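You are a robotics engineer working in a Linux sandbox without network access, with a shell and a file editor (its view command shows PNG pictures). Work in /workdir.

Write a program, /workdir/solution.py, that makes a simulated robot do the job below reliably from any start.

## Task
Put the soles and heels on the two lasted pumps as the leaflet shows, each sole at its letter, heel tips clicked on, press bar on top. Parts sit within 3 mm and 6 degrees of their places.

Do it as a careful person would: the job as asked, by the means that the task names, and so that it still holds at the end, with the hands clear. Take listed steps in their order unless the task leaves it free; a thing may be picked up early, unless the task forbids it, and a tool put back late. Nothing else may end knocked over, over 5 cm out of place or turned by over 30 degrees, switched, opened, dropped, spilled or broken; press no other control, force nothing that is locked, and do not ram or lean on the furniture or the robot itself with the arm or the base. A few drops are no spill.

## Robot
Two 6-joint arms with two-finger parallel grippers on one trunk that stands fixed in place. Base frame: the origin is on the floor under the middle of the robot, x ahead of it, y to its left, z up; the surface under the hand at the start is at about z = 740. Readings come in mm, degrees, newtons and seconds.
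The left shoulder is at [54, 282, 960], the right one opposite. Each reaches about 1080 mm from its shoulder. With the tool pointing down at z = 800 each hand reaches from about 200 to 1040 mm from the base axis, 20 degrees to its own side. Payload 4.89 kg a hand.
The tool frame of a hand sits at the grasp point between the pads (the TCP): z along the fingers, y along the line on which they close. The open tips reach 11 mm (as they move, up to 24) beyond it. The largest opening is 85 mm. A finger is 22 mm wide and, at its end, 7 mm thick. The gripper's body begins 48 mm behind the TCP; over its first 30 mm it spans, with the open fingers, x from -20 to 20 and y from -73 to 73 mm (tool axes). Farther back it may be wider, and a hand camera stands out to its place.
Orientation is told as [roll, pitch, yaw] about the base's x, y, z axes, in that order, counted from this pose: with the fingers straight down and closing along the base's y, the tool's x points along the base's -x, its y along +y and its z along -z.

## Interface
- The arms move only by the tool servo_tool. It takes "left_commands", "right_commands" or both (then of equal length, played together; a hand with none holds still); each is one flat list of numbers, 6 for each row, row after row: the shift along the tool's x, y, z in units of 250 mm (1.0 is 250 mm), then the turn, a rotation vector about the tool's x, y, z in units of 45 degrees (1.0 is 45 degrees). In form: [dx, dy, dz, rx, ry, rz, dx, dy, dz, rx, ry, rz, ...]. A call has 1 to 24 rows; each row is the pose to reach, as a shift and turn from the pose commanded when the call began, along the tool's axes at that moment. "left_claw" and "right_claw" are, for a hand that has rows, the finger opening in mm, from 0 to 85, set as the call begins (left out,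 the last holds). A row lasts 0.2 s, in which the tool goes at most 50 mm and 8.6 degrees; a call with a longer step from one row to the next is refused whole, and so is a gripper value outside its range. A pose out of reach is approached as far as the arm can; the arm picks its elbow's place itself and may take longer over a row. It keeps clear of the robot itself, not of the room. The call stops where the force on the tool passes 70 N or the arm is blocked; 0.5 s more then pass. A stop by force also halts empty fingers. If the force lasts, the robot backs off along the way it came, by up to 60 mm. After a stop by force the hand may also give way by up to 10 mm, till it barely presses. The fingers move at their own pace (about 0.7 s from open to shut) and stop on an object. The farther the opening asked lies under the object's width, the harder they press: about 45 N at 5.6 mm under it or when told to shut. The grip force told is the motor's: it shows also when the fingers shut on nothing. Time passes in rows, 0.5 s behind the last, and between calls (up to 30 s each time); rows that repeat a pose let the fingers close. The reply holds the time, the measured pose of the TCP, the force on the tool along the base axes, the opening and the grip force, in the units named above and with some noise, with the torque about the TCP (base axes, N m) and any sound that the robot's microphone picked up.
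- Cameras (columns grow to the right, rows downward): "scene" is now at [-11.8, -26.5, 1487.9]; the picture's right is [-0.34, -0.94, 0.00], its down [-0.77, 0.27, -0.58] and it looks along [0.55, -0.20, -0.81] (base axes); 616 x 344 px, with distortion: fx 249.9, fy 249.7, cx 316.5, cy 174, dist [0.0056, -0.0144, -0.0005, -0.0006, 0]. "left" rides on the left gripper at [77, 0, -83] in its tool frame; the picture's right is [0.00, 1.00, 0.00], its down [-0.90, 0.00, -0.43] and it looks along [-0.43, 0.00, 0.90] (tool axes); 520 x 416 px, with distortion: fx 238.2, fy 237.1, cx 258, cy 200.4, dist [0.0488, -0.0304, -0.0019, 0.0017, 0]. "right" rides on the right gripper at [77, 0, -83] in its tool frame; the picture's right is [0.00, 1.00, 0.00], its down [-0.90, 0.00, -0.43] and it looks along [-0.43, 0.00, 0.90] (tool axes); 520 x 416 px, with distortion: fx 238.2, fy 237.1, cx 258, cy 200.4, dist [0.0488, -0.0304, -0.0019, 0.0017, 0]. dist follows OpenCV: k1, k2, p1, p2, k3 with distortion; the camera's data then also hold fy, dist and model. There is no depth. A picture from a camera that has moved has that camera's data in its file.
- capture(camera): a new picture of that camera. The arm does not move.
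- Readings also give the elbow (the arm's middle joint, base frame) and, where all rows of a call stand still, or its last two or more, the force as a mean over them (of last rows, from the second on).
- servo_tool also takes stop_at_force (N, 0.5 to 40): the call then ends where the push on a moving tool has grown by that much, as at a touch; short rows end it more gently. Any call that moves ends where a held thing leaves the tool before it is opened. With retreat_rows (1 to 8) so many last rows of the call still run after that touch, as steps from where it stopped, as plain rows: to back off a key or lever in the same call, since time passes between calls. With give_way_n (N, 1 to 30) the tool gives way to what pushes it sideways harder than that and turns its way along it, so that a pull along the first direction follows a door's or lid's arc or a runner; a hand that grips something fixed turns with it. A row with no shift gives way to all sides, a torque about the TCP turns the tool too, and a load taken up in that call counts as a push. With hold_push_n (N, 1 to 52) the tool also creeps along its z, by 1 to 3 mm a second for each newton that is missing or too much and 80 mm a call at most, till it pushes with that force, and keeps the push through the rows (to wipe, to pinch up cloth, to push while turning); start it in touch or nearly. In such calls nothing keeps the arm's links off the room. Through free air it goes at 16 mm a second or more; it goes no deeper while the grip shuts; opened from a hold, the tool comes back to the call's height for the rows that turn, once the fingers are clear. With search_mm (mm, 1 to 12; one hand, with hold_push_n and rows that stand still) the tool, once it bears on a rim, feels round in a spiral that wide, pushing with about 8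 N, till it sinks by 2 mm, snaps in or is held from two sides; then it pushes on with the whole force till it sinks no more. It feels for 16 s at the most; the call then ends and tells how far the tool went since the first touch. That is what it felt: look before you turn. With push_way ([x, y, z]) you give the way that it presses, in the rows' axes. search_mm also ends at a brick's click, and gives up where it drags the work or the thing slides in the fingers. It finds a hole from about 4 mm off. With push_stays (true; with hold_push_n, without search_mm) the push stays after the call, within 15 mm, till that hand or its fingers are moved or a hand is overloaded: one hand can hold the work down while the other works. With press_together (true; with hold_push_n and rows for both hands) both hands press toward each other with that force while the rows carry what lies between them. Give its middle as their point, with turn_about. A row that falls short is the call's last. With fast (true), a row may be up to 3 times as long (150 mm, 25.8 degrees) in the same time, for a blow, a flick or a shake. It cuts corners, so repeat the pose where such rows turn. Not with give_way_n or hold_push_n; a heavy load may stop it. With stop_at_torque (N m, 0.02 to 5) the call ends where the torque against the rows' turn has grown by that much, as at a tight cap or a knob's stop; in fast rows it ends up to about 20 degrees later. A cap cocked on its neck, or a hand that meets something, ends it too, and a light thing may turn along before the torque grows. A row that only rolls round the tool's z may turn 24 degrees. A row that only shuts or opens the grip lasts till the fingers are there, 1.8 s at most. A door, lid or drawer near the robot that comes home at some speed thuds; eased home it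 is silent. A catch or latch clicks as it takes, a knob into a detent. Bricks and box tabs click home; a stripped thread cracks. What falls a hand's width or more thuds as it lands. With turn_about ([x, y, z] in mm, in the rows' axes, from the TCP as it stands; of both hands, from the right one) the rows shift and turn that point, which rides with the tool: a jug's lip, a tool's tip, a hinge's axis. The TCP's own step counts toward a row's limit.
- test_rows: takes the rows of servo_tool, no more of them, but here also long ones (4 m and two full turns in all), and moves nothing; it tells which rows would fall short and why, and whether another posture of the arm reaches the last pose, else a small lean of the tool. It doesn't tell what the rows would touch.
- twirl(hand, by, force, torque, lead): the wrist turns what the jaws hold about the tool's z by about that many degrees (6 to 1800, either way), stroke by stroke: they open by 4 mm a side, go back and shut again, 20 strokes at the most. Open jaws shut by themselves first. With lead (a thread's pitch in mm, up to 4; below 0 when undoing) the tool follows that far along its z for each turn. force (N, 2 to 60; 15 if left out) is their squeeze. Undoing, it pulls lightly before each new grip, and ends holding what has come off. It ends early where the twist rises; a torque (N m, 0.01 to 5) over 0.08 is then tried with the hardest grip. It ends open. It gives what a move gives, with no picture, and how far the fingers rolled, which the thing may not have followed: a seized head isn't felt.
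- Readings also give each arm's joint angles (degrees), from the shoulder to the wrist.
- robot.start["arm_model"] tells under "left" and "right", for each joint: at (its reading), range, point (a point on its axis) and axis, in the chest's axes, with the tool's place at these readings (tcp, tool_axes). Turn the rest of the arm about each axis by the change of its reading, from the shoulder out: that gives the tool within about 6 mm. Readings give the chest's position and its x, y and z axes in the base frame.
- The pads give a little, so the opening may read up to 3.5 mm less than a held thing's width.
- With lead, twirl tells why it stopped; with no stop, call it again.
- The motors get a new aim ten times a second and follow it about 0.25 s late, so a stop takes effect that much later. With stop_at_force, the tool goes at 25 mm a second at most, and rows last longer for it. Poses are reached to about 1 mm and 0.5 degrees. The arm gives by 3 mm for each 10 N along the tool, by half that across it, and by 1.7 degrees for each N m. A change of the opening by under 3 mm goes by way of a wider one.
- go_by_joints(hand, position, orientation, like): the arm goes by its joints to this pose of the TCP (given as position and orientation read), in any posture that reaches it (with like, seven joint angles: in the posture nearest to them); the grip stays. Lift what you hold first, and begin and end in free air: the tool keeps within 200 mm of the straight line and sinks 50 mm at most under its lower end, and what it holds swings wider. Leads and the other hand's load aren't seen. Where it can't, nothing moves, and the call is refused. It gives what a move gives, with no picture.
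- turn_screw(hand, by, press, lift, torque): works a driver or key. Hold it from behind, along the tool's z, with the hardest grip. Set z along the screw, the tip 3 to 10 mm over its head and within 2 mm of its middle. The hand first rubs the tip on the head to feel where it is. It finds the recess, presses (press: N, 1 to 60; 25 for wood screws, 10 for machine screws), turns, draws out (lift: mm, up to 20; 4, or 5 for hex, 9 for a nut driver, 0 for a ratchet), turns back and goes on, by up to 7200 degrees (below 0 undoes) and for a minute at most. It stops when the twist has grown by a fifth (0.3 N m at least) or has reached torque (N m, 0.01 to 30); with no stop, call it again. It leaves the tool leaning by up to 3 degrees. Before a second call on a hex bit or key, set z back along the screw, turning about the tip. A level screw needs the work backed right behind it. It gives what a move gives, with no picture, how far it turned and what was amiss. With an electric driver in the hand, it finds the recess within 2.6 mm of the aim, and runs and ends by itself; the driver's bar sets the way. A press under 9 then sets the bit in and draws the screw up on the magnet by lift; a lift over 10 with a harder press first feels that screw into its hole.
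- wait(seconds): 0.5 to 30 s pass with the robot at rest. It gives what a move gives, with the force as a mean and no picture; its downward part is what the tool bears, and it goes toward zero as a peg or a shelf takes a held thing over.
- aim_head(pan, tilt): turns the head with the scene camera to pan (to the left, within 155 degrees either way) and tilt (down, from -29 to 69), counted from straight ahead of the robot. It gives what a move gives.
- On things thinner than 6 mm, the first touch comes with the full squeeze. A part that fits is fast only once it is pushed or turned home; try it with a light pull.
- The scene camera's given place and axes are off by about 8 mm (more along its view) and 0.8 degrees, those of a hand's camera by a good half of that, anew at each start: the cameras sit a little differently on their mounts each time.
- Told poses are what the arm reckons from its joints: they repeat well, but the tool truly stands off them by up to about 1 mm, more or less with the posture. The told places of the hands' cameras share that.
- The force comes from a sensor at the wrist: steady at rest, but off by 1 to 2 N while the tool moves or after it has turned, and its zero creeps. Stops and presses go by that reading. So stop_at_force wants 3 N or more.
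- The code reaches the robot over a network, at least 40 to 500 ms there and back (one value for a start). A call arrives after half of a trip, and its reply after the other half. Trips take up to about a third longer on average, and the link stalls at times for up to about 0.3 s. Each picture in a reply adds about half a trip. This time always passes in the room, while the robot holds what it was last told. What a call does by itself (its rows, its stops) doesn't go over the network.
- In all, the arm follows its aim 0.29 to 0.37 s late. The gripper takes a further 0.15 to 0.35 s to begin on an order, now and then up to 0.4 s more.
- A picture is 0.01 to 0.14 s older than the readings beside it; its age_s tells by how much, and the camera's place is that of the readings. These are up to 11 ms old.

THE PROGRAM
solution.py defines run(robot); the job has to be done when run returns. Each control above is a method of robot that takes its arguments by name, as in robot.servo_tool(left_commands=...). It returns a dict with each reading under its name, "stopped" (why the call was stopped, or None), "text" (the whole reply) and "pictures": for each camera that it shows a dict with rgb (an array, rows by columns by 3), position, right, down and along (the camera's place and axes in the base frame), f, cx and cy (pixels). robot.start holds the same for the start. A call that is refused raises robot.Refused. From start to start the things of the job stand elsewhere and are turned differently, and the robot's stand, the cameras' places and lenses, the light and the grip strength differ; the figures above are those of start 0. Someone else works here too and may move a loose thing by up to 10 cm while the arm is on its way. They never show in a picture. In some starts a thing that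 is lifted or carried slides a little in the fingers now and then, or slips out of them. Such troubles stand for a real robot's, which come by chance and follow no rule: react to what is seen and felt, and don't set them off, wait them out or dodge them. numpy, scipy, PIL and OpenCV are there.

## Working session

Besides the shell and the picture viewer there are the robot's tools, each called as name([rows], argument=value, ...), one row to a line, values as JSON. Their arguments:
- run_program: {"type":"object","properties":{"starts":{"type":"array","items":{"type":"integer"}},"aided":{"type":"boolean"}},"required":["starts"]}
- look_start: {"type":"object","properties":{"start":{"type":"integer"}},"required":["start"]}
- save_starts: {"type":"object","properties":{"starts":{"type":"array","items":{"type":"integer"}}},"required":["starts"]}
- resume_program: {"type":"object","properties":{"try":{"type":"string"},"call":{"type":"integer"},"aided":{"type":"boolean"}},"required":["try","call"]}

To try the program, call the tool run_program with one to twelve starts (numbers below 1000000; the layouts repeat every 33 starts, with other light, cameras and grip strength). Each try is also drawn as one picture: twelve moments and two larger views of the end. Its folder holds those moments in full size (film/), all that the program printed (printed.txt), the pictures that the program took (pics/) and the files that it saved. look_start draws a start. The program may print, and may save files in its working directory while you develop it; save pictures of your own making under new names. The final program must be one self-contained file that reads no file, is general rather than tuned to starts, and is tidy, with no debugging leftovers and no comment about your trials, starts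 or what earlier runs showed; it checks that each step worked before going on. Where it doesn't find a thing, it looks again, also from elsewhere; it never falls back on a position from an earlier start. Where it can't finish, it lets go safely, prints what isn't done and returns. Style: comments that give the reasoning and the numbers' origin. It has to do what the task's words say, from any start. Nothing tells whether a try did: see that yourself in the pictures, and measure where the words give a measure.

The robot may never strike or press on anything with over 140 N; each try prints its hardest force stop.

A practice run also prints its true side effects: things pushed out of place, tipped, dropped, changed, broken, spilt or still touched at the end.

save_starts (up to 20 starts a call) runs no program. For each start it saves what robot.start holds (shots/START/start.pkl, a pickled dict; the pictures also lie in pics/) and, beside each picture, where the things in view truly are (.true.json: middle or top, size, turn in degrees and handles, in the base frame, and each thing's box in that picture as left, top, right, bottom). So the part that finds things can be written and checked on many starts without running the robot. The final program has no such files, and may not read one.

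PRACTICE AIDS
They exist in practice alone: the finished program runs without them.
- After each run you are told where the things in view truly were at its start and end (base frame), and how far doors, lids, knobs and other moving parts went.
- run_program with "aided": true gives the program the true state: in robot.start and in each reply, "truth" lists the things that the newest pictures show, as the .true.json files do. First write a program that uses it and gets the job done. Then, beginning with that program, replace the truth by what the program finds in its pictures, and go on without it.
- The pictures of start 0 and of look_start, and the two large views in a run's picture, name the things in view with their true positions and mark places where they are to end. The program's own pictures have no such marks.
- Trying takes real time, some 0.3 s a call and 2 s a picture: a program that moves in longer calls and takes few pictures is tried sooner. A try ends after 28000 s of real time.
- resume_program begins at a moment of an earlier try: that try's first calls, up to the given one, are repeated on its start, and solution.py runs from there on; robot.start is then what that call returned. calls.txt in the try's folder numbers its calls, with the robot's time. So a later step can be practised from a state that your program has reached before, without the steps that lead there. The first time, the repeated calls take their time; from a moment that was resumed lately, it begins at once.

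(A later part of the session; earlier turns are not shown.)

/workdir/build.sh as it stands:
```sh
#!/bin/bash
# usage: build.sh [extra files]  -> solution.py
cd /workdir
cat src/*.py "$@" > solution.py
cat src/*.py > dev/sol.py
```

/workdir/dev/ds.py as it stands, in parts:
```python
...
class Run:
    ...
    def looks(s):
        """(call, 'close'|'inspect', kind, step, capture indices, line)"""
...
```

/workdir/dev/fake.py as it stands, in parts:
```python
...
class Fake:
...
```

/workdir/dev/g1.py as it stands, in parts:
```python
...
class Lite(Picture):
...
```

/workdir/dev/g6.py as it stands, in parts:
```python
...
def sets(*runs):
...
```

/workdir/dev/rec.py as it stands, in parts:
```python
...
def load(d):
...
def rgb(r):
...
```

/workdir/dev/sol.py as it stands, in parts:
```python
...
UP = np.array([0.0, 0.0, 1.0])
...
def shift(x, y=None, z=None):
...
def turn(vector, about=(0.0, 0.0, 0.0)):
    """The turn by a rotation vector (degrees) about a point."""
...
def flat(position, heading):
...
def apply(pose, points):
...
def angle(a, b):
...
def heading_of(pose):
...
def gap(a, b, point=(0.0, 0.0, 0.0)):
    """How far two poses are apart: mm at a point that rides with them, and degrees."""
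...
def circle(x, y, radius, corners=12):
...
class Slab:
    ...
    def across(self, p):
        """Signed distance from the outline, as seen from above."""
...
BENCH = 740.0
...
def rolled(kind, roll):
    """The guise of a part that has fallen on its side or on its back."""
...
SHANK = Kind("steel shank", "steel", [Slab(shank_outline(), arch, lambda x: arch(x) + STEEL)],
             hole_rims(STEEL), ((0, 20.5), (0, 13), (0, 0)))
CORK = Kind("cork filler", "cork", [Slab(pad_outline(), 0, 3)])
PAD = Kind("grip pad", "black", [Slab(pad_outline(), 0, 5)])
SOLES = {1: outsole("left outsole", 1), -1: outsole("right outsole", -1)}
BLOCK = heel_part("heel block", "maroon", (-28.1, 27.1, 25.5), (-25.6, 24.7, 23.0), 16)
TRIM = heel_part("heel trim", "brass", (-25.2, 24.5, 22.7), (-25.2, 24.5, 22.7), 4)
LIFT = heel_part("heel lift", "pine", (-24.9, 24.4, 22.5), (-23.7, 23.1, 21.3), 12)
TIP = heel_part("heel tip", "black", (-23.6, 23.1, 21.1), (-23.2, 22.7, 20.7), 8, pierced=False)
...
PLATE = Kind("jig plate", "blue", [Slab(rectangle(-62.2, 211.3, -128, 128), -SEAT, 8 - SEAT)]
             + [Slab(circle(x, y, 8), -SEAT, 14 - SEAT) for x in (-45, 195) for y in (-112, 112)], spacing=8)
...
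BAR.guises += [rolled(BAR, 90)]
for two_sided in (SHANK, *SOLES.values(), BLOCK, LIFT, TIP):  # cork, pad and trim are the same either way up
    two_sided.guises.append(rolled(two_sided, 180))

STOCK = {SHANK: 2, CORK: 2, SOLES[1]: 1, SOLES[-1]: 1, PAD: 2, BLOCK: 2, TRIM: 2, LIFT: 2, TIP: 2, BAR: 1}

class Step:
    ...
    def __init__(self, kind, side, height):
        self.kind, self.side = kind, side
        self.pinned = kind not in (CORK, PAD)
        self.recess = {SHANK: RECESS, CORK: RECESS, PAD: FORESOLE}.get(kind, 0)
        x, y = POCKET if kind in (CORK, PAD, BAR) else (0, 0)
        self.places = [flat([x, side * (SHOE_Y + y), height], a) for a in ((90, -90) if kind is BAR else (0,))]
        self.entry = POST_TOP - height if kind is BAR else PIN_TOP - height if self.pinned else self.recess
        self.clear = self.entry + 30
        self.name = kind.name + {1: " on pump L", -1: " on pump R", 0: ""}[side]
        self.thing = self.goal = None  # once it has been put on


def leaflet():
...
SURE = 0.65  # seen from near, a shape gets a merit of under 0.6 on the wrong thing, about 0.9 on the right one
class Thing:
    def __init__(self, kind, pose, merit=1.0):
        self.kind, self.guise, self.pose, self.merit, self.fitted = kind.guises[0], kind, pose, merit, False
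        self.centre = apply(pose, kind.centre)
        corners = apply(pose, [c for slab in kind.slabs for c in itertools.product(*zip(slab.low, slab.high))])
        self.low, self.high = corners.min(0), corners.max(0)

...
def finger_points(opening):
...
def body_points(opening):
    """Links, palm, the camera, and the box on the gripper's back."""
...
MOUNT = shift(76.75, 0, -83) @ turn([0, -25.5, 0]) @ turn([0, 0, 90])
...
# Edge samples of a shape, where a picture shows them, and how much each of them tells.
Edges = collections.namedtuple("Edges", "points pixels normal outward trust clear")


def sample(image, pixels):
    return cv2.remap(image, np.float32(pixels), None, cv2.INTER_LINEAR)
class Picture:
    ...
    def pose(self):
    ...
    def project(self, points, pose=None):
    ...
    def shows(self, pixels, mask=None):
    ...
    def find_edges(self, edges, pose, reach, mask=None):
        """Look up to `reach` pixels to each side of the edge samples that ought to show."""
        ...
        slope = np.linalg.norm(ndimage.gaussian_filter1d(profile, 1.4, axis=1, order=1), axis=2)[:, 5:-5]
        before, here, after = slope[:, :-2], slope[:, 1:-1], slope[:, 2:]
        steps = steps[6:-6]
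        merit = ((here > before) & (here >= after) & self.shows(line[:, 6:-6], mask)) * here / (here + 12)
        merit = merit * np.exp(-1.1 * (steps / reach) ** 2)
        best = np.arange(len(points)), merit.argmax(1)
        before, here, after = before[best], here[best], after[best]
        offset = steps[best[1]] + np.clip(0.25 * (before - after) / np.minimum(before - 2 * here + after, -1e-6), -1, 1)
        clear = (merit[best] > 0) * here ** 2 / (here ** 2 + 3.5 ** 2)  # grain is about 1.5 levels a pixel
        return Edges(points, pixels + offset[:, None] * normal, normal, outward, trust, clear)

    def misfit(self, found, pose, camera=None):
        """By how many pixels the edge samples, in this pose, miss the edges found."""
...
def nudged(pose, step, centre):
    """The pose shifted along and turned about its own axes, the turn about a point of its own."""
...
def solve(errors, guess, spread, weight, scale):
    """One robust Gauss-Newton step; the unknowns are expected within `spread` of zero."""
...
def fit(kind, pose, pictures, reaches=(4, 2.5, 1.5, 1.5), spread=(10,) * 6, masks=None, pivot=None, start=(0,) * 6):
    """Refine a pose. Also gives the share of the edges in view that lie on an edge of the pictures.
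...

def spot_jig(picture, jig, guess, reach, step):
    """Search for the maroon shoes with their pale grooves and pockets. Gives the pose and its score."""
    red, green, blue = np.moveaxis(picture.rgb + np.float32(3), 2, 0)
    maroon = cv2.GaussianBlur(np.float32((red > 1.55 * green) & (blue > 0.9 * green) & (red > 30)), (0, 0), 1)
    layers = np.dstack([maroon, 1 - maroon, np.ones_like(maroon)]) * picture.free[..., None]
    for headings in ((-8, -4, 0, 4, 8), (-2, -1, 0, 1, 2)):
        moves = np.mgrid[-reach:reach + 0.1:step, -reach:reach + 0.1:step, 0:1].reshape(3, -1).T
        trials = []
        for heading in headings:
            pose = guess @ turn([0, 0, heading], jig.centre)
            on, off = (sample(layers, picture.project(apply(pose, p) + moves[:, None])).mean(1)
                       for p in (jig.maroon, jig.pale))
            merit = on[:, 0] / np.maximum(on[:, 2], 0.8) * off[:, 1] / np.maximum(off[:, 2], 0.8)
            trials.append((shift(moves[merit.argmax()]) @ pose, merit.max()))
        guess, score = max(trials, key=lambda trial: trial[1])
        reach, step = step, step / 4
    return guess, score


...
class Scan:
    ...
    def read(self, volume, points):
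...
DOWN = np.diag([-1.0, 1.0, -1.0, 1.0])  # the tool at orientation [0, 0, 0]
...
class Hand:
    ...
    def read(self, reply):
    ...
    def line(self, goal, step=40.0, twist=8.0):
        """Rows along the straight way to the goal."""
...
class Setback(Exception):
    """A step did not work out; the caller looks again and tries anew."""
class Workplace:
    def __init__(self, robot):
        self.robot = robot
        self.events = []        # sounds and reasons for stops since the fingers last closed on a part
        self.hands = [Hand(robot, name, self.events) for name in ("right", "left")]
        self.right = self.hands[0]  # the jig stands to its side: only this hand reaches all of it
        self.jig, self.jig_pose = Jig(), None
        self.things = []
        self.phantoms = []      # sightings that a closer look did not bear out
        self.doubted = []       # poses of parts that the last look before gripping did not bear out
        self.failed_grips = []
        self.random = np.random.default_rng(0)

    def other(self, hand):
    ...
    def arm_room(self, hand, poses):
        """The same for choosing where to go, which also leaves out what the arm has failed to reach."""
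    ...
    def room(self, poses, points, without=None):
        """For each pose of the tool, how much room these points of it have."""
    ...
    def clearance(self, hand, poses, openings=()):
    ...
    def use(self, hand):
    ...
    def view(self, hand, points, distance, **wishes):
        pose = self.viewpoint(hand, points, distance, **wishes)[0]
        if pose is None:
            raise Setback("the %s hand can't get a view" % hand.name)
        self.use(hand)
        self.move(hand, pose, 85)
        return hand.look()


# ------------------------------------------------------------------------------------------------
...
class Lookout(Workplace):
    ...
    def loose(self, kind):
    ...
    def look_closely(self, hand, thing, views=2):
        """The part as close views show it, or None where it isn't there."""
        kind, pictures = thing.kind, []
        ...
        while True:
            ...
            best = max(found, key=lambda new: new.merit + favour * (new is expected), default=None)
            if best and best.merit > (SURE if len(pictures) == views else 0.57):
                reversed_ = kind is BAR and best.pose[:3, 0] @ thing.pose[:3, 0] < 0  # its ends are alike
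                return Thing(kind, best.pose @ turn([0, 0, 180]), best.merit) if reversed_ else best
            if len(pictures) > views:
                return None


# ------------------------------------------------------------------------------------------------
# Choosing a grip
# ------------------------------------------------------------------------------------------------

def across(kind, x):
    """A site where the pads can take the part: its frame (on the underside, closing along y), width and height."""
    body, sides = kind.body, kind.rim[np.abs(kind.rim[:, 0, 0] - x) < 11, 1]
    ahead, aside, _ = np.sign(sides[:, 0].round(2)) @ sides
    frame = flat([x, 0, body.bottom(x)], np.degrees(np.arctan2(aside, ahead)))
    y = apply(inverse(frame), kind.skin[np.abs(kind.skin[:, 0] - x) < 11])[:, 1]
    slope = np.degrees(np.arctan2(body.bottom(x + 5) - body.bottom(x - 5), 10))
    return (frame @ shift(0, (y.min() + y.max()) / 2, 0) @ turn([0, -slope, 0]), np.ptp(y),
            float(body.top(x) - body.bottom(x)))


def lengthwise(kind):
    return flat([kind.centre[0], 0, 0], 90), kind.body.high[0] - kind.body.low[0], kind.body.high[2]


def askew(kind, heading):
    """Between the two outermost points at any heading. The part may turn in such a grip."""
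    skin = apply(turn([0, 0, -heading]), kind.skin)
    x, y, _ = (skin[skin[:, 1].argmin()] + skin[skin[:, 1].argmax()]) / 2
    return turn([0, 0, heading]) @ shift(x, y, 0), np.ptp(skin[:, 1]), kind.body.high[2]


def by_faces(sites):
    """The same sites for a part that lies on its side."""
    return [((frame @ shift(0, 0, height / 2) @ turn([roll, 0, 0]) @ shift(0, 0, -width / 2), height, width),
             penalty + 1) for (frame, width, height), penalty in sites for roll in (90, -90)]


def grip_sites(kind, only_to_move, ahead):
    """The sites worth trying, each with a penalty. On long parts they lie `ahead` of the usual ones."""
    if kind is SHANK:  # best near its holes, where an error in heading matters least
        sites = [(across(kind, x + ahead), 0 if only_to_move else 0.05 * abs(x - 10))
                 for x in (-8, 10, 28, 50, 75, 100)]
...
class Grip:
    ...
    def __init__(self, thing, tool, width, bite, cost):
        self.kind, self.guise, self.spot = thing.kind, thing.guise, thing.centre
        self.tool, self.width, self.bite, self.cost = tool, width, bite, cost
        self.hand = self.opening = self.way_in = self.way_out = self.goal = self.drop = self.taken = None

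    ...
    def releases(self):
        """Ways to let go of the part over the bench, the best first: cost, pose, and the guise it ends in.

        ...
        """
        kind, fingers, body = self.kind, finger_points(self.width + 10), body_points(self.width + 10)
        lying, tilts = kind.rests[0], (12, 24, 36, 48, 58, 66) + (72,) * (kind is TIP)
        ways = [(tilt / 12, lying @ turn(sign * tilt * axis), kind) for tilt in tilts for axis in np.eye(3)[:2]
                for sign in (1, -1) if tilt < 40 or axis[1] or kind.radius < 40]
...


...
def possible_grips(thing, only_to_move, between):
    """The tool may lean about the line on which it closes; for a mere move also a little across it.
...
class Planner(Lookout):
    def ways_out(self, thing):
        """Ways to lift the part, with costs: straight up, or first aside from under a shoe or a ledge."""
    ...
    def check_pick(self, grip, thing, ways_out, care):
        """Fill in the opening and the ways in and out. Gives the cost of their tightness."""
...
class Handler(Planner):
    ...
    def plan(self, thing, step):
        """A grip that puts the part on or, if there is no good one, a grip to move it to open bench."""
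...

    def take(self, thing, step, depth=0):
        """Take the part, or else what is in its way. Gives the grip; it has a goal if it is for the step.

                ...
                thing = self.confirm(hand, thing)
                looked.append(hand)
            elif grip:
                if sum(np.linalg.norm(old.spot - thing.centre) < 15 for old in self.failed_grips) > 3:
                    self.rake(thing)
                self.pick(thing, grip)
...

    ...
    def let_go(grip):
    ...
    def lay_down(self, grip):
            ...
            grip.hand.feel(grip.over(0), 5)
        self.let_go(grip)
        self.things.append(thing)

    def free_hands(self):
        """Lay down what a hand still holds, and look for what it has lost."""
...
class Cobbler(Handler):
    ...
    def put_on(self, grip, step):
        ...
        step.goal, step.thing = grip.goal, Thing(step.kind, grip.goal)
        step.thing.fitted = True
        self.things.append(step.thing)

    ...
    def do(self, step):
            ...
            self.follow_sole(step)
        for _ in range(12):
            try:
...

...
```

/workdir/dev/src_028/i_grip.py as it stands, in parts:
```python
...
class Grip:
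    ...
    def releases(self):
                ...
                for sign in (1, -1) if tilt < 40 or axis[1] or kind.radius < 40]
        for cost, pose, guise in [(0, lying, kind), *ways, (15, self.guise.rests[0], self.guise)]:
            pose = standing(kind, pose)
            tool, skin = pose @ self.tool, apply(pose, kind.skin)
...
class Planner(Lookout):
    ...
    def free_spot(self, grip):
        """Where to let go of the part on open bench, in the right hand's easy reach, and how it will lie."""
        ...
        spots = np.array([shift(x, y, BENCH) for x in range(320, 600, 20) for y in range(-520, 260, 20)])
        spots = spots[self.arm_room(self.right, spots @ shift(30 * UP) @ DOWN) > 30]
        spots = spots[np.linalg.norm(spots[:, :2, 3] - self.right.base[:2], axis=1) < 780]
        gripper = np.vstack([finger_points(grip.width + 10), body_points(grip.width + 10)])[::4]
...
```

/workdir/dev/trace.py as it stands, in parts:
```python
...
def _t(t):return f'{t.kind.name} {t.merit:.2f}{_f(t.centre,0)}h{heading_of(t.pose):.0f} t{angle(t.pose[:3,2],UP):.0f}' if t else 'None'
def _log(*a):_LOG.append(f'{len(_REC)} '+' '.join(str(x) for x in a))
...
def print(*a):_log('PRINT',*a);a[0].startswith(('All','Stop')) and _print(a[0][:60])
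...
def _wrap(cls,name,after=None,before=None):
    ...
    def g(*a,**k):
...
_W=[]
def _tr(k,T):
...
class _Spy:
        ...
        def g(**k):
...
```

```bash
cd /workdir; cat dev/ed.py; cat > /tmp/e1.py <<'EOF'
import sys;sys.path.insert(0,'dev')
def sub(f,a,b):
    f='/workdir/src/'+f;s=open(f).read();assert s.count(a)==1,(f,s.count(a),a);open(f,'w').write(s.replace(a,b))
sub('c_work.py','''(-25.2, 24.5, 22.7), (-25.2, 24.5, 22.7), 4)''','''(-25.42, 24.72, 22.92), (-25.05, 24.35, 22.55), 4)''')
sub('c_work.py','''for two_sided in (SHANK, *SOLES.values(), BLOCK, LIFT, TIP):  # cork, pad and trim are the same either way up
    two_sided.guises.append(rolled(two_sided, 180))
''','''for two_sided in (SHANK, *SOLES.values(), BLOCK, LIFT, TIP):
    two_sided.guises.append(rolled(two_sided, 180))
THIN = (CORK, PAD, TRIM)  # to the search, these are the same either way up
''')
sub('c_work.py','''        self.centre = apply(pose, kind.centre)
        corners''','''        self.centre = apply(pose, kind.centre)
        self.on_back = self.grain = None  # of a thin part, once known
        corners''')
sub('d_vision.py','''Edges = collections.namedtuple("Edges", "points pixels normal outward trust clear")
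''','''Edges = collections.namedtuple("Edges", "points pixels normal outward trust clear")
# The fine pattern on a face, and how well the views of it agree.
Grain = collections.namedtuple("Grain", "pattern agreement")
''')
sub('d_vision.py','''# grain is about 1.5 levels a pixel''','''# noise is about 1.5 levels a pixel''')
sub('d_vision.py','''def spot_jig(picture''','''def oversize(thing, pictures):
    """By how many per cent the upper face is larger than its kind's, from views along one line.

    Only the rim's far side counts, where no side wall shows, and nothing in glare, which swells it.
    """
    def scaled(x):
        return nudged(thing.pose, x, thing.kind.centre) @ np.diag([1 + x[6] / 100, 1 + x[6] / 100, 1, 1])

    def errors(x):
        return np.concatenate([picture.misfit(edges, scaled(x)) for picture, edges in zip(pictures, found)])

    step, glares = np.zeros(7), [cv2.dilate(picture.rgb[..., 0], np.ones((5, 5))) >= 245 for picture in pictures]
    for reach in (4, 2.5, 1.5, 1.5):
        found = [picture.find_edges(thing.kind.rim, scaled(step), reach) for picture in pictures]
        weight = np.concatenate([edges.clear * (edges.trust == 1) * ~picture.shows(edges.pixels, glare)
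                                 for picture, edges, glare in zip(pictures, found, glares)])
        step, _ = solve(errors, step, np.full(7, 10.0), weight, reach / 2.5)
    return step[6]


def correlation(a, b):
    """Of two patterns, at the best shift of up to two cells."""
    return float(cv2.matchTemplate(a, b[2:-2, 2:-2], cv2.TM_CCORR_NORMED).max())


def grain_of(thing, pictures):
    """The pattern on the upper face in half-mm cells: coarser than the noise, finer than the shading."""
    body, patterns = thing.kind.body, []
    x, y = np.mgrid[body.low[0]:body.high[0]:0.5, body.low[1]:body.high[1]:0.5]
    points = np.stack([x, y, body.top(x)], -1)
    inside = np.float32(body.across(points) < -3)
    for picture in pictures:
        light = np.log(sample(picture.opponent, picture.project(apply(thing.pose, points)))[..., 0] + 2) * inside
        fine, coarse = (cv2.GaussianBlur(light, (0, 0), blur) / (cv2.GaussianBlur(inside, (0, 0), blur) + 1e-6)
                        for blur in (1.4, 5))
        pattern = (fine - coarse) * inside
        # Capped, so that the edge of a shadow doesn't outweigh all the rest.
        patterns.append(np.float32(np.tanh(pattern / (2 * np.median(np.abs(pattern[inside > 0])) + 1e-4))))
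    return Grain(sum(patterns), correlation(patterns[0], sum(patterns[1:])))


def spot_jig(picture''')
EOF
python /tmp/e1.py && cat src/*.py > dev/sol.py
cat > dev/g9.py <<'EOF'
import sys;sys.path.insert(0,'dev')
from g6 import *
for s in sets('030'):
    if s['kind']=='heel trim' and s['pics']:
        t=Thing(TRIM,s['pose'])
        print(s['run'][9:],'%3d'%s['n'],'FLIP' if s['flipped'] else 'up  ',s['H'],'%3d'%s['a'],*['%5.2f'%oversize(t,[s['pics'][i] for i in I]) for I in(range(6),range(5),(0,1,3,4),(0,4))])
ref={};rows=[]
for d in D:
    k=K[d['kind']]
    if k is TRIM:continue
    t=Thing(k,d['pose']);g=grain_of(t,[Lite(*p) for p in d['pics']]);ped=abs(t.pose[2,3]-754)<3.5 and angle(t.pose[:3,2],UP)<8
    r=ref.get((d['run'],k))
    if r and not ped:print(d['run'],d['n'],k.name,d['step'][-12:],t.centre.round(),'t%.0f'%angle(t.pose[:3,2],UP),'ref %.2f now %.2f direct %.2f'%(r.agreement,g.agreement,correlation(r.pattern,g.pattern)))
    if r and ped:rows.append((k is CORK,min(r.agreement,g.agreement),correlation(r.pattern,g.pattern)))
    if ped and(not r or g.agreement>r.agreement):ref[d['run'],k]=g
rows=np.array(rows)
for m in(rows[:,0]==1,(rows[:,0]==0)&(rows[:,1]>.25)):print(m.sum(),np.percentile(rows[m,1:],[0,5,50,100],axis=0).T.round(2))
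EOF
export OMP_NUM_THREADS=1; timeout 550 python dev/g9.py
```

```text
def sub(p,*pairs):
    p='/workdir/'+p;s=open(p).read()
    for a,b in zip(pairs[::2],pairs[1::2]):
        assert a in s,(p,a)
        s=s.replace(a,b)
    open(p,'w').write(s)
def between(p,a,b,new):
    p='/workdir/'+p;s=open(p).read();i=s.index(a);j=s.index(b,i+1) if b else len(s)
    open(p,'w').write(s[:i]+new+s[j:])
300  68 up   108  90  0.32  0.26  0.27  0.47
300 102 FLIP 108 180  1.77  1.78  1.58  1.43
300 135 up   120   0 -0.11 -0.04  0.08 -0.14
300 195 up   120 180  0.36  0.25  0.11  0.05
303  70 up   108  90 -0.53 -0.29  0.87  0.59
303 144 FLIP 108 180  1.74  1.45  1.63  1.28
303 184 up   108   0 -0.40 -0.55 -0.80  0.28
314  69 up   135 270  0.17  0.28  0.50  0.59
314 103 FLIP 120   0  1.14  1.32  1.06  0.27
314 137 up   108 270  0.08  0.08  0.13  0.60
314 174 up   150 270 -0.49 -0.40 -0.47  0.14
314 207 FLIP 120 270  1.33  1.10  1.16  1.96
022_start137 194 cork filler er on pump R [ 439. -519.  741.] t1 ref 0.96 now 0.97 direct 0.95
022_start137 207 cork filler er on pump R [ 435. -520.  741.] t0 ref 0.96 now 0.98 direct 0.97
022_start149 327 grip pad ad on pump R [ 730. -450.  748.] t2 ref 0.68 now 0.08 direct -0.07
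022_start149 347 grip pad ad on pump R [ 743. -413.  746.] t11 ref 0.68 now 0.24 direct -0.10
023_start194 291 grip pad ad on pump L [400. -98. 741.] t1 ref 0.23 now 0.56 direct 0.45
023_start197 207 cork filler er on pump R [ 440. -520.  741.] t1 ref 0.87 now 0.74 direct 0.11
025_start204 203 cork filler er on pump R [ 751. -361.  872.] t1 ref 0.96 now 0.96 direct 0.98
025_start204 451 grip pad ad on pump R [ 731. -341.  877.] t1 ref 0.68 now 0.09 direct -0.02
025_start230 218 cork filler er on pump R [ 439. -520.  741.] t2 ref 0.84 now 0.70 direct 0.09
026_start222 339 cork filler er on pump R [ 641. -403.  780.] t5 ref 0.93 now 0.12 direct 0.60
026_start222 355 cork filler er on pump R [ 626. -403.  774.] t1 ref 0.93 now 0.27 direct 0.51
026_start222 368 cork filler er on pump R [ 627. -412.  773.] t21 ref 0.93 now 0.70 direct 0.90
026_start222 383 cork filler er on pump R [ 628. -415.  771.] t13 ref 0.93 now 0.60 direct 0.78
026_start222 396 cork filler er on pump R [ 627. -412.  772.] t4 ref 0.93 now 0.18 direct 0.18
026_start222 414 cork filler er on pump R [ 378. -203.  741.] t1 ref 0.93 now 0.92 direct 0.96
030_start300 235 grip pad nk on pump L [421. 220. 743.] t0 ref 0.54 now 0.47 direct 0.69
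030_start300 268 grip pad nk on pump L [ 340. -141.  741.] t2 ref 0.54 now 0.11 direct 0.02
030_start300 312 cork filler nk on pump L [323. 253. 742.] t0 ref 0.93 now 0.88 direct 0.10
030_start303 223 grip pad nk on pump L [376. 234. 743.] t2 ref 0.57 now 0.08 direct -0.03
030_start303 256 grip pad nk on pump L [ 400. -520.  741.] t1 ref 0.57 now 0.08 direct 0.08
030_start303 294 cork filler nk on pump L [393.  -9. 742.] t0 ref 0.94 now 0.82 direct 0.09
030_start314 237 grip pad nk on pump L [379. 257. 742.] t1 ref 0.72 now 0.38 direct -0.06
030_start314 276 grip pad nk on pump L [ 460. -240.  742.] t1 ref 0.72 now -0.05 direct 0.06
030_start314 322 cork filler nk on pump L [374.  29. 742.] t0 ref 0.96 now 0.95 direct 0.10
60 [[0.8  0.82 0.89 0.97]
 [0.84 0.88 0.93 0.99]]
4 [[0.41 0.41 0.47 0.58]
 [0.6  0.61 0.7  0.74]]
```

```bash
cd /workdir; cat > /tmp/e2.py <<'EOF'
def sub(f,a,b):
    f='/workdir/src/'+f;s=open(f).read();assert s.count(a)==1,(f,s.count(a),a);open(f,'w').write(s.replace(a,b))
sub('c_work.py','''        self.on_back = self.grain = None  # of a thin part, once known
''','''        self.on_back = None  # whether a thin part lies the wrong way up, once that is known
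''')
sub('d_vision.py','''def grain_of(thing, pictures):''','''def grain_of(kind, pose, pictures):''')
sub('d_vision.py','''    body, patterns = thing.kind.body, []''','''    body, patterns = kind.body, []''')
sub('d_vision.py','''picture.project(apply(thing.pose, points)))[..., 0]''','''picture.project(apply(pose, points)))[..., 0]''')
sub('d_vision.py','''correlation(patterns[0], sum(patterns[1:])))''','''correlation(sum(patterns[::2]), sum(patterns[1::2])))''')
sub('d_vision.py','''def oversize(thing, pictures):''','''def oversize(kind, pose, pictures):''')
sub('d_vision.py','''nudged(thing.pose, x, thing.kind.centre) @ np.diag''','''nudged(pose, x, kind.centre) @ np.diag''')
sub('d_vision.py','''find_edges(thing.kind.rim, scaled''','''find_edges(kind.rim, scaled''')
sub('g_world.py','''        self.failed_grips = []
''','''        self.failed_grips = []
        self.grains = {}        # of the thin parts' upper faces, by kind
''')
sub('g_world.py','''            raise Setback("the %s hand can't get a view" % hand.name)
        self.use(hand)
''','''            raise Setback("the %s hand can't get a view" % hand.name)
        return self.view_from(hand, pose)

    def view_from(self, hand, pose):
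        self.use(hand)
''')
sub('h_look.py','''            if best and best.merit > (SURE if len(pictures) == views else 0.57):
''','''            if best and best.merit > (SURE if len(pictures) == views else 0.57):
                if kind in THIN:
                    self.note_face(best, thing, pictures)
''')
sub('h_look.py','''            if len(pictures) > views:
                return None
''','''            if len(pictures) > views:
                return None

    def note_face(self, new, old, pictures):
        """A thin part that still lies on its 14 mm pedestal is right side up, and shows how that face looks."""
        if abs(new.pose[2, 3] - BENCH - 14) < 3.5 and angle(new.pose[:3, 2], UP) < 8:
            new.on_back, grain = False, grain_of(new.kind, new.pose, pictures)
            if grain.agreement > self.grains.get(new.kind, Grain(None, 0.25)).agreement:  # noise stays under that
                self.grains[new.kind] = grain
        elif max(gap(new.pose, old.pose)) < 8:
            new.on_back = old.on_back

    def fly_over(self, thing):
        """Pictures from along a level line close over the part; none where there is no room for that.

        The wrist doesn't turn between them, so the arm's errors are the same in all.
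        """
        for height, hand, heading in itertools.product((108, 120, 135), self.hands, range(0, 360, 45)):
            middle = flat(thing.centre + height * UP, heading_of(thing.pose) + heading) @ DOWN
            poses = np.array([middle @ shift([12, y, 0] - MOUNT[:3, 3]) for y in range(-72, 73, 24)])
            if self.arm_room(hand, poses).min() > 8 and self.clearance(hand, poses, (0, 42, 85)).min() > 8:
                return [self.view_from(hand, pose) for pose in poses]
        return []

    def lies_on_back(self, thing):
        """Whether a thin part lies the wrong way up. None if it must first be moved to where that can be seen.

        The trim tapers like the rest of the heel: its underside is 1.6 % larger. Cork and pad have
        another grain there, which correlates by about 0.1 with that of the upper face, against 0.5 to 1.
        """
        kind, known = thing.kind, self.grains.get(thing.kind)
        if kind is TRIM or known:
            pictures = self.fly_over(thing)
            if not pictures:
                return None
            if kind is TRIM:
                return bool(oversize(kind, thing.pose, pictures) > 0.75)
            grain = grain_of(kind, fit(kind, thing.pose, pictures)[0], pictures)
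            if grain.agreement > 0.45:
                return correlation(known.pattern, grain.pattern) < 0.25
        print("Nothing shows which face of the %s is up; it is used as it lies." % kind.name)
        return False
''')
sub('i_grip.py','''        self.kind, self.guise, self.spot = thing.kind, thing.guise, thing.centre
''','''        self.kind, self.guise, self.spot, self.on_back = thing.kind, thing.guise, thing.centre, thing.on_back
''')
sub('i_grip.py','''        lying, tilts = kind.rests[0], (12, 24, 36, 48, 58, 66) + (72,) * (kind is TIP)
''','''        lying = turn([180, 0, 0]) if self.on_back else kind.rests[0]
        tilts = (12, 24, 36, 48, 58, 66) + (72,) * (kind is TIP)
''')
sub('j_handle.py','''    def take(self, thing, step, depth=0):''','''    def right_side_up(self, thing, step):
        """Whether a thin part may go on as it lies. If not, moving it turns it over or brings it into view."""
        if thing.on_back is not False:
            step.doubts += 1
            if step.doubts > 6:
                print("%s: it may lie the wrong way up, but turning it hasn't helped" % step.name)
            thing.on_back = step.doubts <= 6 and self.lies_on_back(thing)
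        return thing.on_back is False

    def take(self, thing, step, depth=0):''')
sub('j_handle.py','''                looked.append(hand)
''','''                looked.append(hand)
                if step and thing.kind in THIN and not self.right_side_up(thing, step):
                    step = None
''')
sub('j_handle.py','''        self.let_go(grip)
        self.things.append(thing)
''','''        self.let_go(grip)
        thing.on_back = None if grip.on_back else grip.on_back  # turning it over may have failed
        self.things.append(thing)
''')
sub('c_work.py','''        self.thing = self.goal = None  # once it has been put on
''','''        self.thing = self.goal = None  # once it has been put on
        self.doubts = 0  # how often it was in question which face of the part is up
''')
sub('k_job.py','''        step.thing.fitted = True
''','''        step.thing.fitted, step.thing.on_back = True, False
''')
sub('k_job.py','''range(12):''','''range(16):''')
EOF
python /tmp/e2.py && cat src/*.py > dev/sol.py; awk 'length>120{print FILENAME": "FNR}' src/*.py; cat dev/x5.py | head -40
```

```text
import sys;sys.path.insert(0,'dev')
from fake import *
import rec
s,R=rec.load('019_start99')
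W=Cobbler(Fake(s));W.jig_pose=shift(587,-170,835);W.things=[Thing(PLATE,W.jig_pose)]
for st in leaflet():
    st.hand=W.hands[0];st.goal=W.jig_pose@st.places[0];st.thing=Thing(st.kind,st.goal);st.thing.fitted=True;W.things.append(st.thing)
    if st.recess:print(st.name,W.gauge(st))
    if st.recess or st.kind in SOLES.values():W.square_up(st)
    if not st.recess:print(st.name,W.press(st,12))
W.withdraw()
```

```bash
cd /workdir; cat >> dev/trace.py <<'EOF'
_ov=oversize;_gr=grain_of
def oversize(k,T,p):
    r=_ov(k,T,p);_log(' FACE oversize %.2f'%r,p[0].hand.name,'H%.0f'%(p[0].pose[2,3]-T[2,3]),_tr(k,T));return r
def grain_of(k,T,p):
    r=_gr(k,T,p);o=_W[0].grains.get(k)
    if k is not TRIM:_log(' FACE' if len(p)>4 else '  ref',k.name,'now %.2f'%r.agreement,'ref %.2f direct %.2f'%(o.agreement,correlation(o.pattern,r.pattern)) if o else '',p[0].hand.name,'H%.0f'%(p[0].pose[2,3]-T[2,3]),_tr(k,T))
    return r
_wrap(Cobbler,'lies_on_back',lambda r,m,W,t:_log(' VERDICT',r,_t(t)))
EOF
cat > dev/flip3.py <<'EOF'

# ---- dev experiment: turn the thin parts over first, then do the job ----
_survey=Cobbler.survey
def _sv(W):
    _survey(W);Cobbler.survey=_survey
    for k,side in ((CORK,1),(PAD,1),(TRIM,1),(TRIM,-1),(PAD,-1),(CORK,-1)):
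        try:
            t=max(W.loose(k),key=lambda t:(t.centre[2]>750,side*t.centre[1]))
            _conf=Cobbler.confirm
            def _cf(W,h,t):
                n=_conf(W,h,t)
                if n.kind is k:n.on_back=None if (k,side)==(PAD,-1) else True
                return n
            Cobbler.confirm=_cf
            try:W.take(t,None)
            finally:Cobbler.confirm=_conf
            W.free_hands()
        except (Setback,ValueError) as e:
            _log('PRINT',e)
            with contextlib.suppress(Setback):W.free_hands()
Cobbler.survey=_sv
EOF
./build.sh dev/trace.py dev/flip3.py; export OMP_NUM_THREADS=1; cat dev/fake.py; cat > /tmp/t.py <<'EOF'
import sys,time;sys.path.insert(0,'dev')
from fake import *
import rec
s,R=rec.load('019_start99')
W=Cobbler(Fake(s));W.jig_pose=shift(587,-170,835);W.things=[Thing(PLATE,W.jig_pose)]
W.view_from=lambda h,p:(h.name,round(p[2,3]))
for y in range(-520,261,130):print(y,[W.fly_over(Thing(TRIM,flat([x,y,740],33)))[:1] for x in (320,400,470,580)])
for k in THIN:
    t=Thing(k,flat([400,-100,740],70));t.on_back=True;W.things.append(t);t0=time.time();g=W.plan(t,None);print(k.name,g.cost,g.hand.name,next(g.releases())[0],round(time.time()-t0,1));W.things.pop()
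EOF
timeout 300 python /tmp/t.py
```

```text
# kinematic stand-in for the robot, to catch slips in the code
from sol import *
import pickle
class Fake:
    class Refused(Exception):pass
    def __init__(s,start):
        s.start=start;s.state=dict(start);s.T={};s.n=0
        for n in('left','right'):
            T=shift(start[n+'_position']);T[:3,:3]=Rotation.from_euler('xyz',start[n+'_orientation'],degrees=True).as_matrix()@DOWN[:3,:3];s.T[n]=T
    def servo_tool(s,**k):
        for n in s.T:
            if n+'_commands' in k:
                r=np.reshape(k[n+'_commands'],(-1,6));prev=np.eye(4);assert len(r)<=24
                for x in r:
                    M=shift(x[:3]*250)@turn(x[3:]*45);g=gap(prev,M);assert g[0]<=50 and g[1]<=8.6,g;prev=M
                s.T[n]=s.T[n]@M;s.state['t']+=0.5+0.2*len(r)
                s.state[n+'_position']=s.T[n][:3,3].tolist();s.state[n+'_orientation']=Rotation.from_matrix(s.T[n][:3,:3]@DOWN[:3,:3]).as_euler('xyz',degrees=True).tolist()
                if n+'_claw' in k:s.state[n+'_grip_width']=k[n+'_claw']
        return dict(s.state)
    def capture(s,camera):
        p=dict(s.start['pictures'][camera])
        if camera!='scene':
            C=s.T[camera]@MOUNT;p.update(position=C[:3,3],right=C[:3,0],down=C[:3,1],along=C[:3,2])
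        return dict(pictures={camera:p},truth=[])
-520 [[], [], [('right', 779)], [('right', 779)]]
-390 [[], [('right', 779)], [('right', 779)], [('right', 779)]]
-260 [[('right', 779)], [('right', 779)], [('right', 779)], []]
-130 [[('right', 779)], [('right', 779)], [('right', 779)], []]
0 [[('right', 779)], [('right', 779)], [('right', 779)], [('right', 779)]]
130 [[('right', 779)], [('right', 779)], [('right', 779)], [('right', 779)]]
260 [[('right', 779)], [('right', 779)], [('right', 779)], [('right', 779)]]
cork filler 17.23 right 15 2.0
grip pad 10.3 right 5.5 2.6
heel trim 12.5 right 5.5 2.4
```

```bash
cd /workdir; export OMP_NUM_THREADS=1; cat > /tmp/t.py <<'EOF'
import sys,time;sys.path.insert(0,'dev')
from fake import *
import rec
s,R=rec.load('019_start99')
W=Cobbler(Fake(s));W.jig_pose=shift(587,-170,835);W.things=[Thing(PLATE,W.jig_pose)]
t=Thing(CORK,flat([400,-100,740],70));t.on_back=True;W.things.append(t)
wo=W.ways_out(t)
for g in possible_grips(t,True,(0,0,0)):
    r=next(g.releases(),[99])[0]
    if r<15 and g.cost<13:
        p=(t.pose@g.tool)[None];o=[]
        for h in W.hands:g.hand=h;o+=[W.arm_room(h,p)[0],W.check_pick(g,t,wo,1)]
        print('%.1f'%g.cost,r,g.bite,g.width,g.tool[:3,2].round(2),np.round(o+[W.room(p,body_points(g.width),t)[0],W.room(p,finger_points(g.width+6),t)[0]],1))
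EOF
timeout 300 python /tmp/t.py | head -40; grep -h -A8 "close . cork" runs/030*/log.txt | grep -E "pick|spot|close" | cut -c1-170
```

```text
4.1 5.5 4.4 46.0 [ 0.    0.77 -0.64] [-5.6  inf -5.6  inf -2.9 -0.7]
4.1 5.5 4.4 46.0 [-0.   -0.77 -0.64] [46.8  inf 36.7  inf -2.9 -0.7]
4.2 5.5 5.5 46.0 [ 0.    0.77 -0.64] [-5.7  inf -5.7  inf -4.  -1.8]
4.2 5.5 5.5 46.0 [-0.   -0.77 -0.64] [45.7  inf 35.6  inf -4.  -1.8]
4.4 5.5 7 46.0 [ 0.    0.77 -0.64] [-6.4  inf -6.4  inf -5.5 -3.3]
4.4 5.5 7 46.0 [-0.   -0.77 -0.64] [44.2  inf 34.1  inf -5.5 -3.3]
4.9 4.833333333333333 4.4 46.0 [ 0.    0.87 -0.5 ] [-27.2   inf -27.2   inf -26.9  -0.9]
4.9 5.5 4.4 46.0 [ 0.    0.87 -0.5 ] [-27.2   inf -27.2   inf  10.7  -0.9]
4.9 5.5 4.4 46.0 [-0.   -0.87 -0.5 ] [ 25.    inf -11.    inf  10.7  -0.9]
4.9 4.833333333333333 4.4 46.0 [-0.   -0.87 -0.5 ] [ 25.    inf -11.    inf -26.9  -0.9]
5.0 4.833333333333333 5.5 46.0 [ 0.    0.87 -0.5 ] [-27.9   inf -27.9   inf -28.   -2. ]
5.0 5.5 5.5 46.0 [ 0.    0.87 -0.5 ] [-27.9   inf -27.9   inf   9.6  -2. ]
5.0 5.5 5.5 46.0 [-0.   -0.87 -0.5 ] [ 23.9   inf -12.1   inf   9.6  -2. ]
5.0 4.833333333333333 5.5 46.0 [-0.   -0.87 -0.5 ] [ 23.9   inf -12.1   inf -28.   -2. ]
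5.2 4.833333333333333 7 46.0 [ 0.    0.87 -0.5 ] [-28.6   inf -28.6   inf -29.5  -3.5]
5.2 5.5 7 46.0 [ 0.    0.87 -0.5 ] [-28.6   inf -28.6   inf   8.1  -3.5]
5.2 5.5 7 46.0 [-0.   -0.87 -0.5 ] [ 22.4   inf -13.6   inf   8.1  -3.5]
5.2 4.833333333333333 7 46.0 [-0.   -0.87 -0.5 ] [ 22.4   inf -13.6   inf -29.5  -3.5]
5.3 5.5 4.4 46.0 [ 0.07  0.77 -0.64] [-15.8   inf -15.8   inf  -7.5  -6.6]
5.3 5.5 4.4 46.0 [ 0.07 -0.77 -0.64] [43.8  inf 36.4  inf -7.5 -6.6]
5.3 5.5 4.4 46.0 [-0.07  0.77 -0.64] [-19.5   inf -19.5   inf  -7.5  -6.6]
5.3 5.5 4.4 46.0 [-0.07 -0.77 -0.64] [43.8  inf 30.4  inf -7.5 -6.6]
5.5 5.5 5.5 46.0 [ 0.07  0.77 -0.64] [-16.5   inf -16.5   inf  -8.6  -7.7]
5.5 5.5 5.5 46.0 [ 0.07 -0.77 -0.64] [42.7  inf 35.3  inf -8.6 -7.7]
5.5 5.5 5.5 46.0 [-0.07  0.77 -0.64] [-20.3   inf -20.3   inf  -8.6  -7.7]
5.5 5.5 5.5 46.0 [-0.07 -0.77 -0.64] [42.7  inf 29.3  inf -8.6 -7.7]
5.6 5.5 7 46.0 [ 0.07  0.77 -0.64] [-17.6   inf -17.6   inf -10.1  -9.2]
5.6 5.5 7 46.0 [ 0.07 -0.77 -0.64] [ 41.2   inf  33.8   inf -10.1  -9.2]
5.6 5.5 7 46.0 [-0.07  0.77 -0.64] [-21.4   inf -21.4   inf -10.1  -9.2]
5.6 5.5 7 46.0 [-0.07 -0.77 -0.64] [ 41.2   inf  27.8   inf -10.1  -9.2]
6.1 4.833333333333333 4.4 46.0 [ 0.05  0.87 -0.5 ] [-36.2   inf -36.2   inf -31.3  -6.8]
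6.1 5.5 4.4 46.0 [ 0.05  0.87 -0.5 ] [-36.2   inf -36.2   inf   4.4  -6.8]
6.1 5.5 4.4 46.0 [ 0.05 -0.87 -0.5 ] [ 13.8   inf -12.4   inf   4.4  -6.8]
6.1 4.833333333333333 4.4 46.0 [ 0.05 -0.87 -0.5 ] [ 13.8   inf -12.4   inf -31.3  -6.8]
6.1 4.833333333333333 4.4 46.0 [-0.05  0.87 -0.5 ] [-36.6   inf -36.6   inf -31.3  -6.8]
6.1 5.5 4.4 46.0 [-0.05  0.87 -0.5 ] [-36.6   inf -36.6   inf   4.4  -6.8]
6.1 5.5 4.4 46.0 [-0.05 -0.87 -0.5 ] [ 23.7   inf -16.    inf   4.4  -6.8]
6.1 4.833333333333333 4.4 46.0 [-0.05 -0.87 -0.5 ] [ 23.7   inf -16.    inf -31.3  -6.8]
6.2 5.5 3.3 46.0 [ 0.    0.77 -0.64] [-5.6  inf -5.6  inf -1.8  0.4]
6.2 5.5 3.3 46.0 [-0.   -0.77 -0.64] [47.9  inf 37.8  inf -1.8  0.4]
278  close r cork filler 0.81(697 60 755)h2 t1 true(-0.1 -0.9 -0.4)y0 t0
288  close r cork filler 0.83(697 60 755)h1 t1 true(-0.0 -0.7 -0.2)y1 t0
294  close l cork filler 0.84(698 59 755)h2 t179 true(-0.7 -0.5 0.5)y0 t0
294  pick l c9.6 tip(0.0 7.1 -4.0) z(-0.00 0.77 0.64) x(-0.0 -0.6 0.8) w46/62 drop None out(0 0 8)
301  spot (320.5 241.3 758.1)(-15.6 -88.5 136.3) tilt 66
312  close r cork filler 0.98(323 253 742)h167 t1 true(0.1 -0.2 -1.1)y-179 t180
266  close r cork filler 0.83(682 13 756)h0 t0 true(0.9 -0.3 -1.2)y-0 t0
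276  close r cork filler 0.84(682 13 756)h0 t1 true(0.8 -0.2 -0.7)y-0 t0
276  pick r c10.7 tip(0.0 7.1 -4.0) z(-0.00 0.77 0.64) x(-0.0 -0.6 0.8) w46/62 drop None out(0 0 8)
283  spot (399.5 -18.7 758.1)(-15.6 88.5 -136.3) tilt 66
294  close r cork filler 0.94(393 -9 742)h-153 t0 true(0.8 -0.0 -1.2)y180 t180
287  close r cork filler 0.92(777 113 756)h1 t1 true(0.1 0.0 -0.8)y-0 t0
297  close r cork filler 0.86(777 113 755)h1 t1 true(0.2 -0.3 -0.2)y-0 t0
305  close l cork filler 0.84(776 113 756)h1 t179 true(0.8 -0.3 -1.2)y-0 t0
305  pick l c9.7 tip(0.0 7.1 -4.0) z(-0.00 0.77 0.64) x(-0.0 -0.6 0.8) w46/62 drop None out(0 0 8)
312  spot (379.1 39.0 758.1)(-63.2 23.0 -35.4) tilt 66
322  close r cork filler 0.94(374 29 742)h-34 t0 true(0.2 0.1 -1.0)y-180 t180Traceback (most recent call last):
  File "/tmp/t.py", line 13, in <module>
    print('%.1f'%g.cost,r,g.bite,g.width,g.tool[:3,2].round(2),np.round(o+[W.room(p,body_points(g.width),t)[0],W.room(p,finger_points(g.width+6),t)[0]],1))
    ~~~~~^^^^^^^^^^^^^^^^^^^^^^^^^^^^^^^^^^^^^^^^^^^^^^^^^^^^^^^^^^^^^^^^^^^^^^^^^^^^^^^^^^^^^^^^^^^^^^^^^^^^^^^^^^^^^^^^^^^^^^^^^^^^^^^^^^^^^^^^^^^^^^^^^^
BrokenPipeError: [Errno 32] Broken pipe
```

```bash
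cd /workdir; cat > /tmp/e3.py <<'EOF'
def sub(f,a,b):
    f='/workdir/src/'+f;s=open(f).read();assert s.count(a)==1,(f,s.count(a),a);open(f,'w').write(s.replace(a,b))
sub('i_grip.py','''        for cost, pose, guise in [(0, lying, kind), *ways, (15, self.guise.rests[0], self.guise)]:
''','''        as_it_was = 25 if self.on_back else 15, self.guise.rests[0], self.guise
        for cost, pose, guise in [(0, lying, kind), *ways, as_it_was]:
''')
sub('i_grip.py','''        spots = spots[self.arm_room(self.right, spots @ shift(30 * UP) @ DOWN) > 30]
''','''        in_doubt = kind in THIN and grip.on_back is not False  # then the camera has to fly over it
        for x, y in circle(0, 0, 45, 4) if in_doubt else [(0, 0)]:
            spots = spots[self.arm_room(self.right, spots @ shift(x, y, 30) @ DOWN) > 30]
''')
EOF
python /tmp/e3.py; ./build.sh dev/trace.py dev/flip3.py; export OMP_NUM_THREADS=1; cat > /tmp/t.py <<'EOF'
import sys,time;sys.path.insert(0,'dev')
from fake import *
import rec
s,R=rec.load('019_start99')
W=Cobbler(Fake(s))
W.view_from=lambda h,p:(h.name,round(p[2,3]))
for J in(-170,-420):
  W.jig_pose=shift(587,J,835);W.things=[Thing(PLATE,W.jig_pose)]
  for k in THIN:
   for xy,a in(((400,-100),70),((420,-520),0),((440,-500),100),((380,240),200)):
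    t=Thing(k,flat([*xy,740],a));t.on_back=True;W.things.append(t);t0=time.time();g=W.plan(t,None);W.things.pop()
    g.hand.pose=shift(50*UP)@t.pose@g.tool;_,n=W.free_spot(g)
    print(k.name,xy,'%.1f'%g.cost,g.bite,g.hand.name,next(g.releases())[0],n.centre.round(),W.fly_over(n)[:1],round(time.time()-t0,1))
EOF
timeout 500 python /tmp/t.py
```

```text
cork filler (400, -100) 18.3 2.4 left 5.5 [ 400. -120.  742.] [('right', 778)] 2.3
cork filler (420, -520) 27.2 3.3 right 25 [ 460. -420.  742.] [('right', 778)] 1.0
cork filler (440, -500) 27.2 3.3 right 25 [ 460. -420.  742.] [('right', 778)] 1.0
cork filler (380, 240) 18.3 2.4 left 5.5 [400. 240. 742.] [('right', 778)] 1.8
grip pad (400, -100) 10.3 4.4 right 5.5 [ 380. -100.  742.] [('right', 780)] 2.9
grip pad (420, -520) 10.3 4.4 right 5.5 [ 460. -420.  742.] [('right', 780)] 1.2
grip pad (440, -500) 10.3 4.4 right 5.5 [ 460. -420.  742.] [('right', 780)] 1.7
grip pad (380, 240) 10.3 4.4 right 5.5 [380. 220. 742.] [('right', 780)] 2.5
heel trim (400, -100) 12.5 3.3 right 5.5 [400. -80. 742.] [('right', 779)] 2.9
heel trim (420, -520) 15.0 3.3 right 5.5 [ 460. -420.  742.] [('right', 779)] 1.3
heel trim (440, -500) 12.5 3.3 right 5.5 [ 460. -420.  742.] [('right', 779)] 1.1
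heel trim (380, 240) 15.0 3.3 right 5.5 [380. 220. 742.] [('right', 779)] 2.3
cork filler (400, -100) 18.3 2.4 left 5.5 [ 400. -120.  742.] [('right', 778)] 2.2
cork filler (420, -520) 27.2 3.3 right 25 [ 440. -280.  742.] [('right', 778)] 1.3
cork filler (440, -500) 18.3 2.4 right 5.5 [ 440. -280.  742.] [('right', 778)] 1.3
cork filler (380, 240) 18.3 2.4 left 5.5 [400. 240. 742.] [('right', 778)] 1.9
grip pad (400, -100) 10.3 4.4 right 5.5 [ 420. -100.  742.] [('right', 780)] 2.8
grip pad (420, -520) 10.3 4.4 right 5.5 [ 440. -280.  742.] [('right', 780)] 1.5
grip pad (440, -500) 14.3 4.4 right 5.5 [ 440. -280.  742.] [('right', 780)] 2.0
grip pad (380, 240) 10.3 4.4 right 5.5 [380. 220. 742.] [('right', 780)] 2.3
heel trim (400, -100) 12.5 3.3 right 5.5 [400. -80. 742.] [('right', 779)] 3.3
heel trim (420, -520) 15.0 3.3 right 5.5 [ 440. -280.  742.] [('right', 779)] 1.8
heel trim (440, -500) 12.5 3.3 right 5.5 [ 440. -280.  742.] [('right', 779)] 1.5
heel trim (380, 240) 15.0 3.3 right 5.5 [380. 220. 742.] [('right', 779)] 2.3
```

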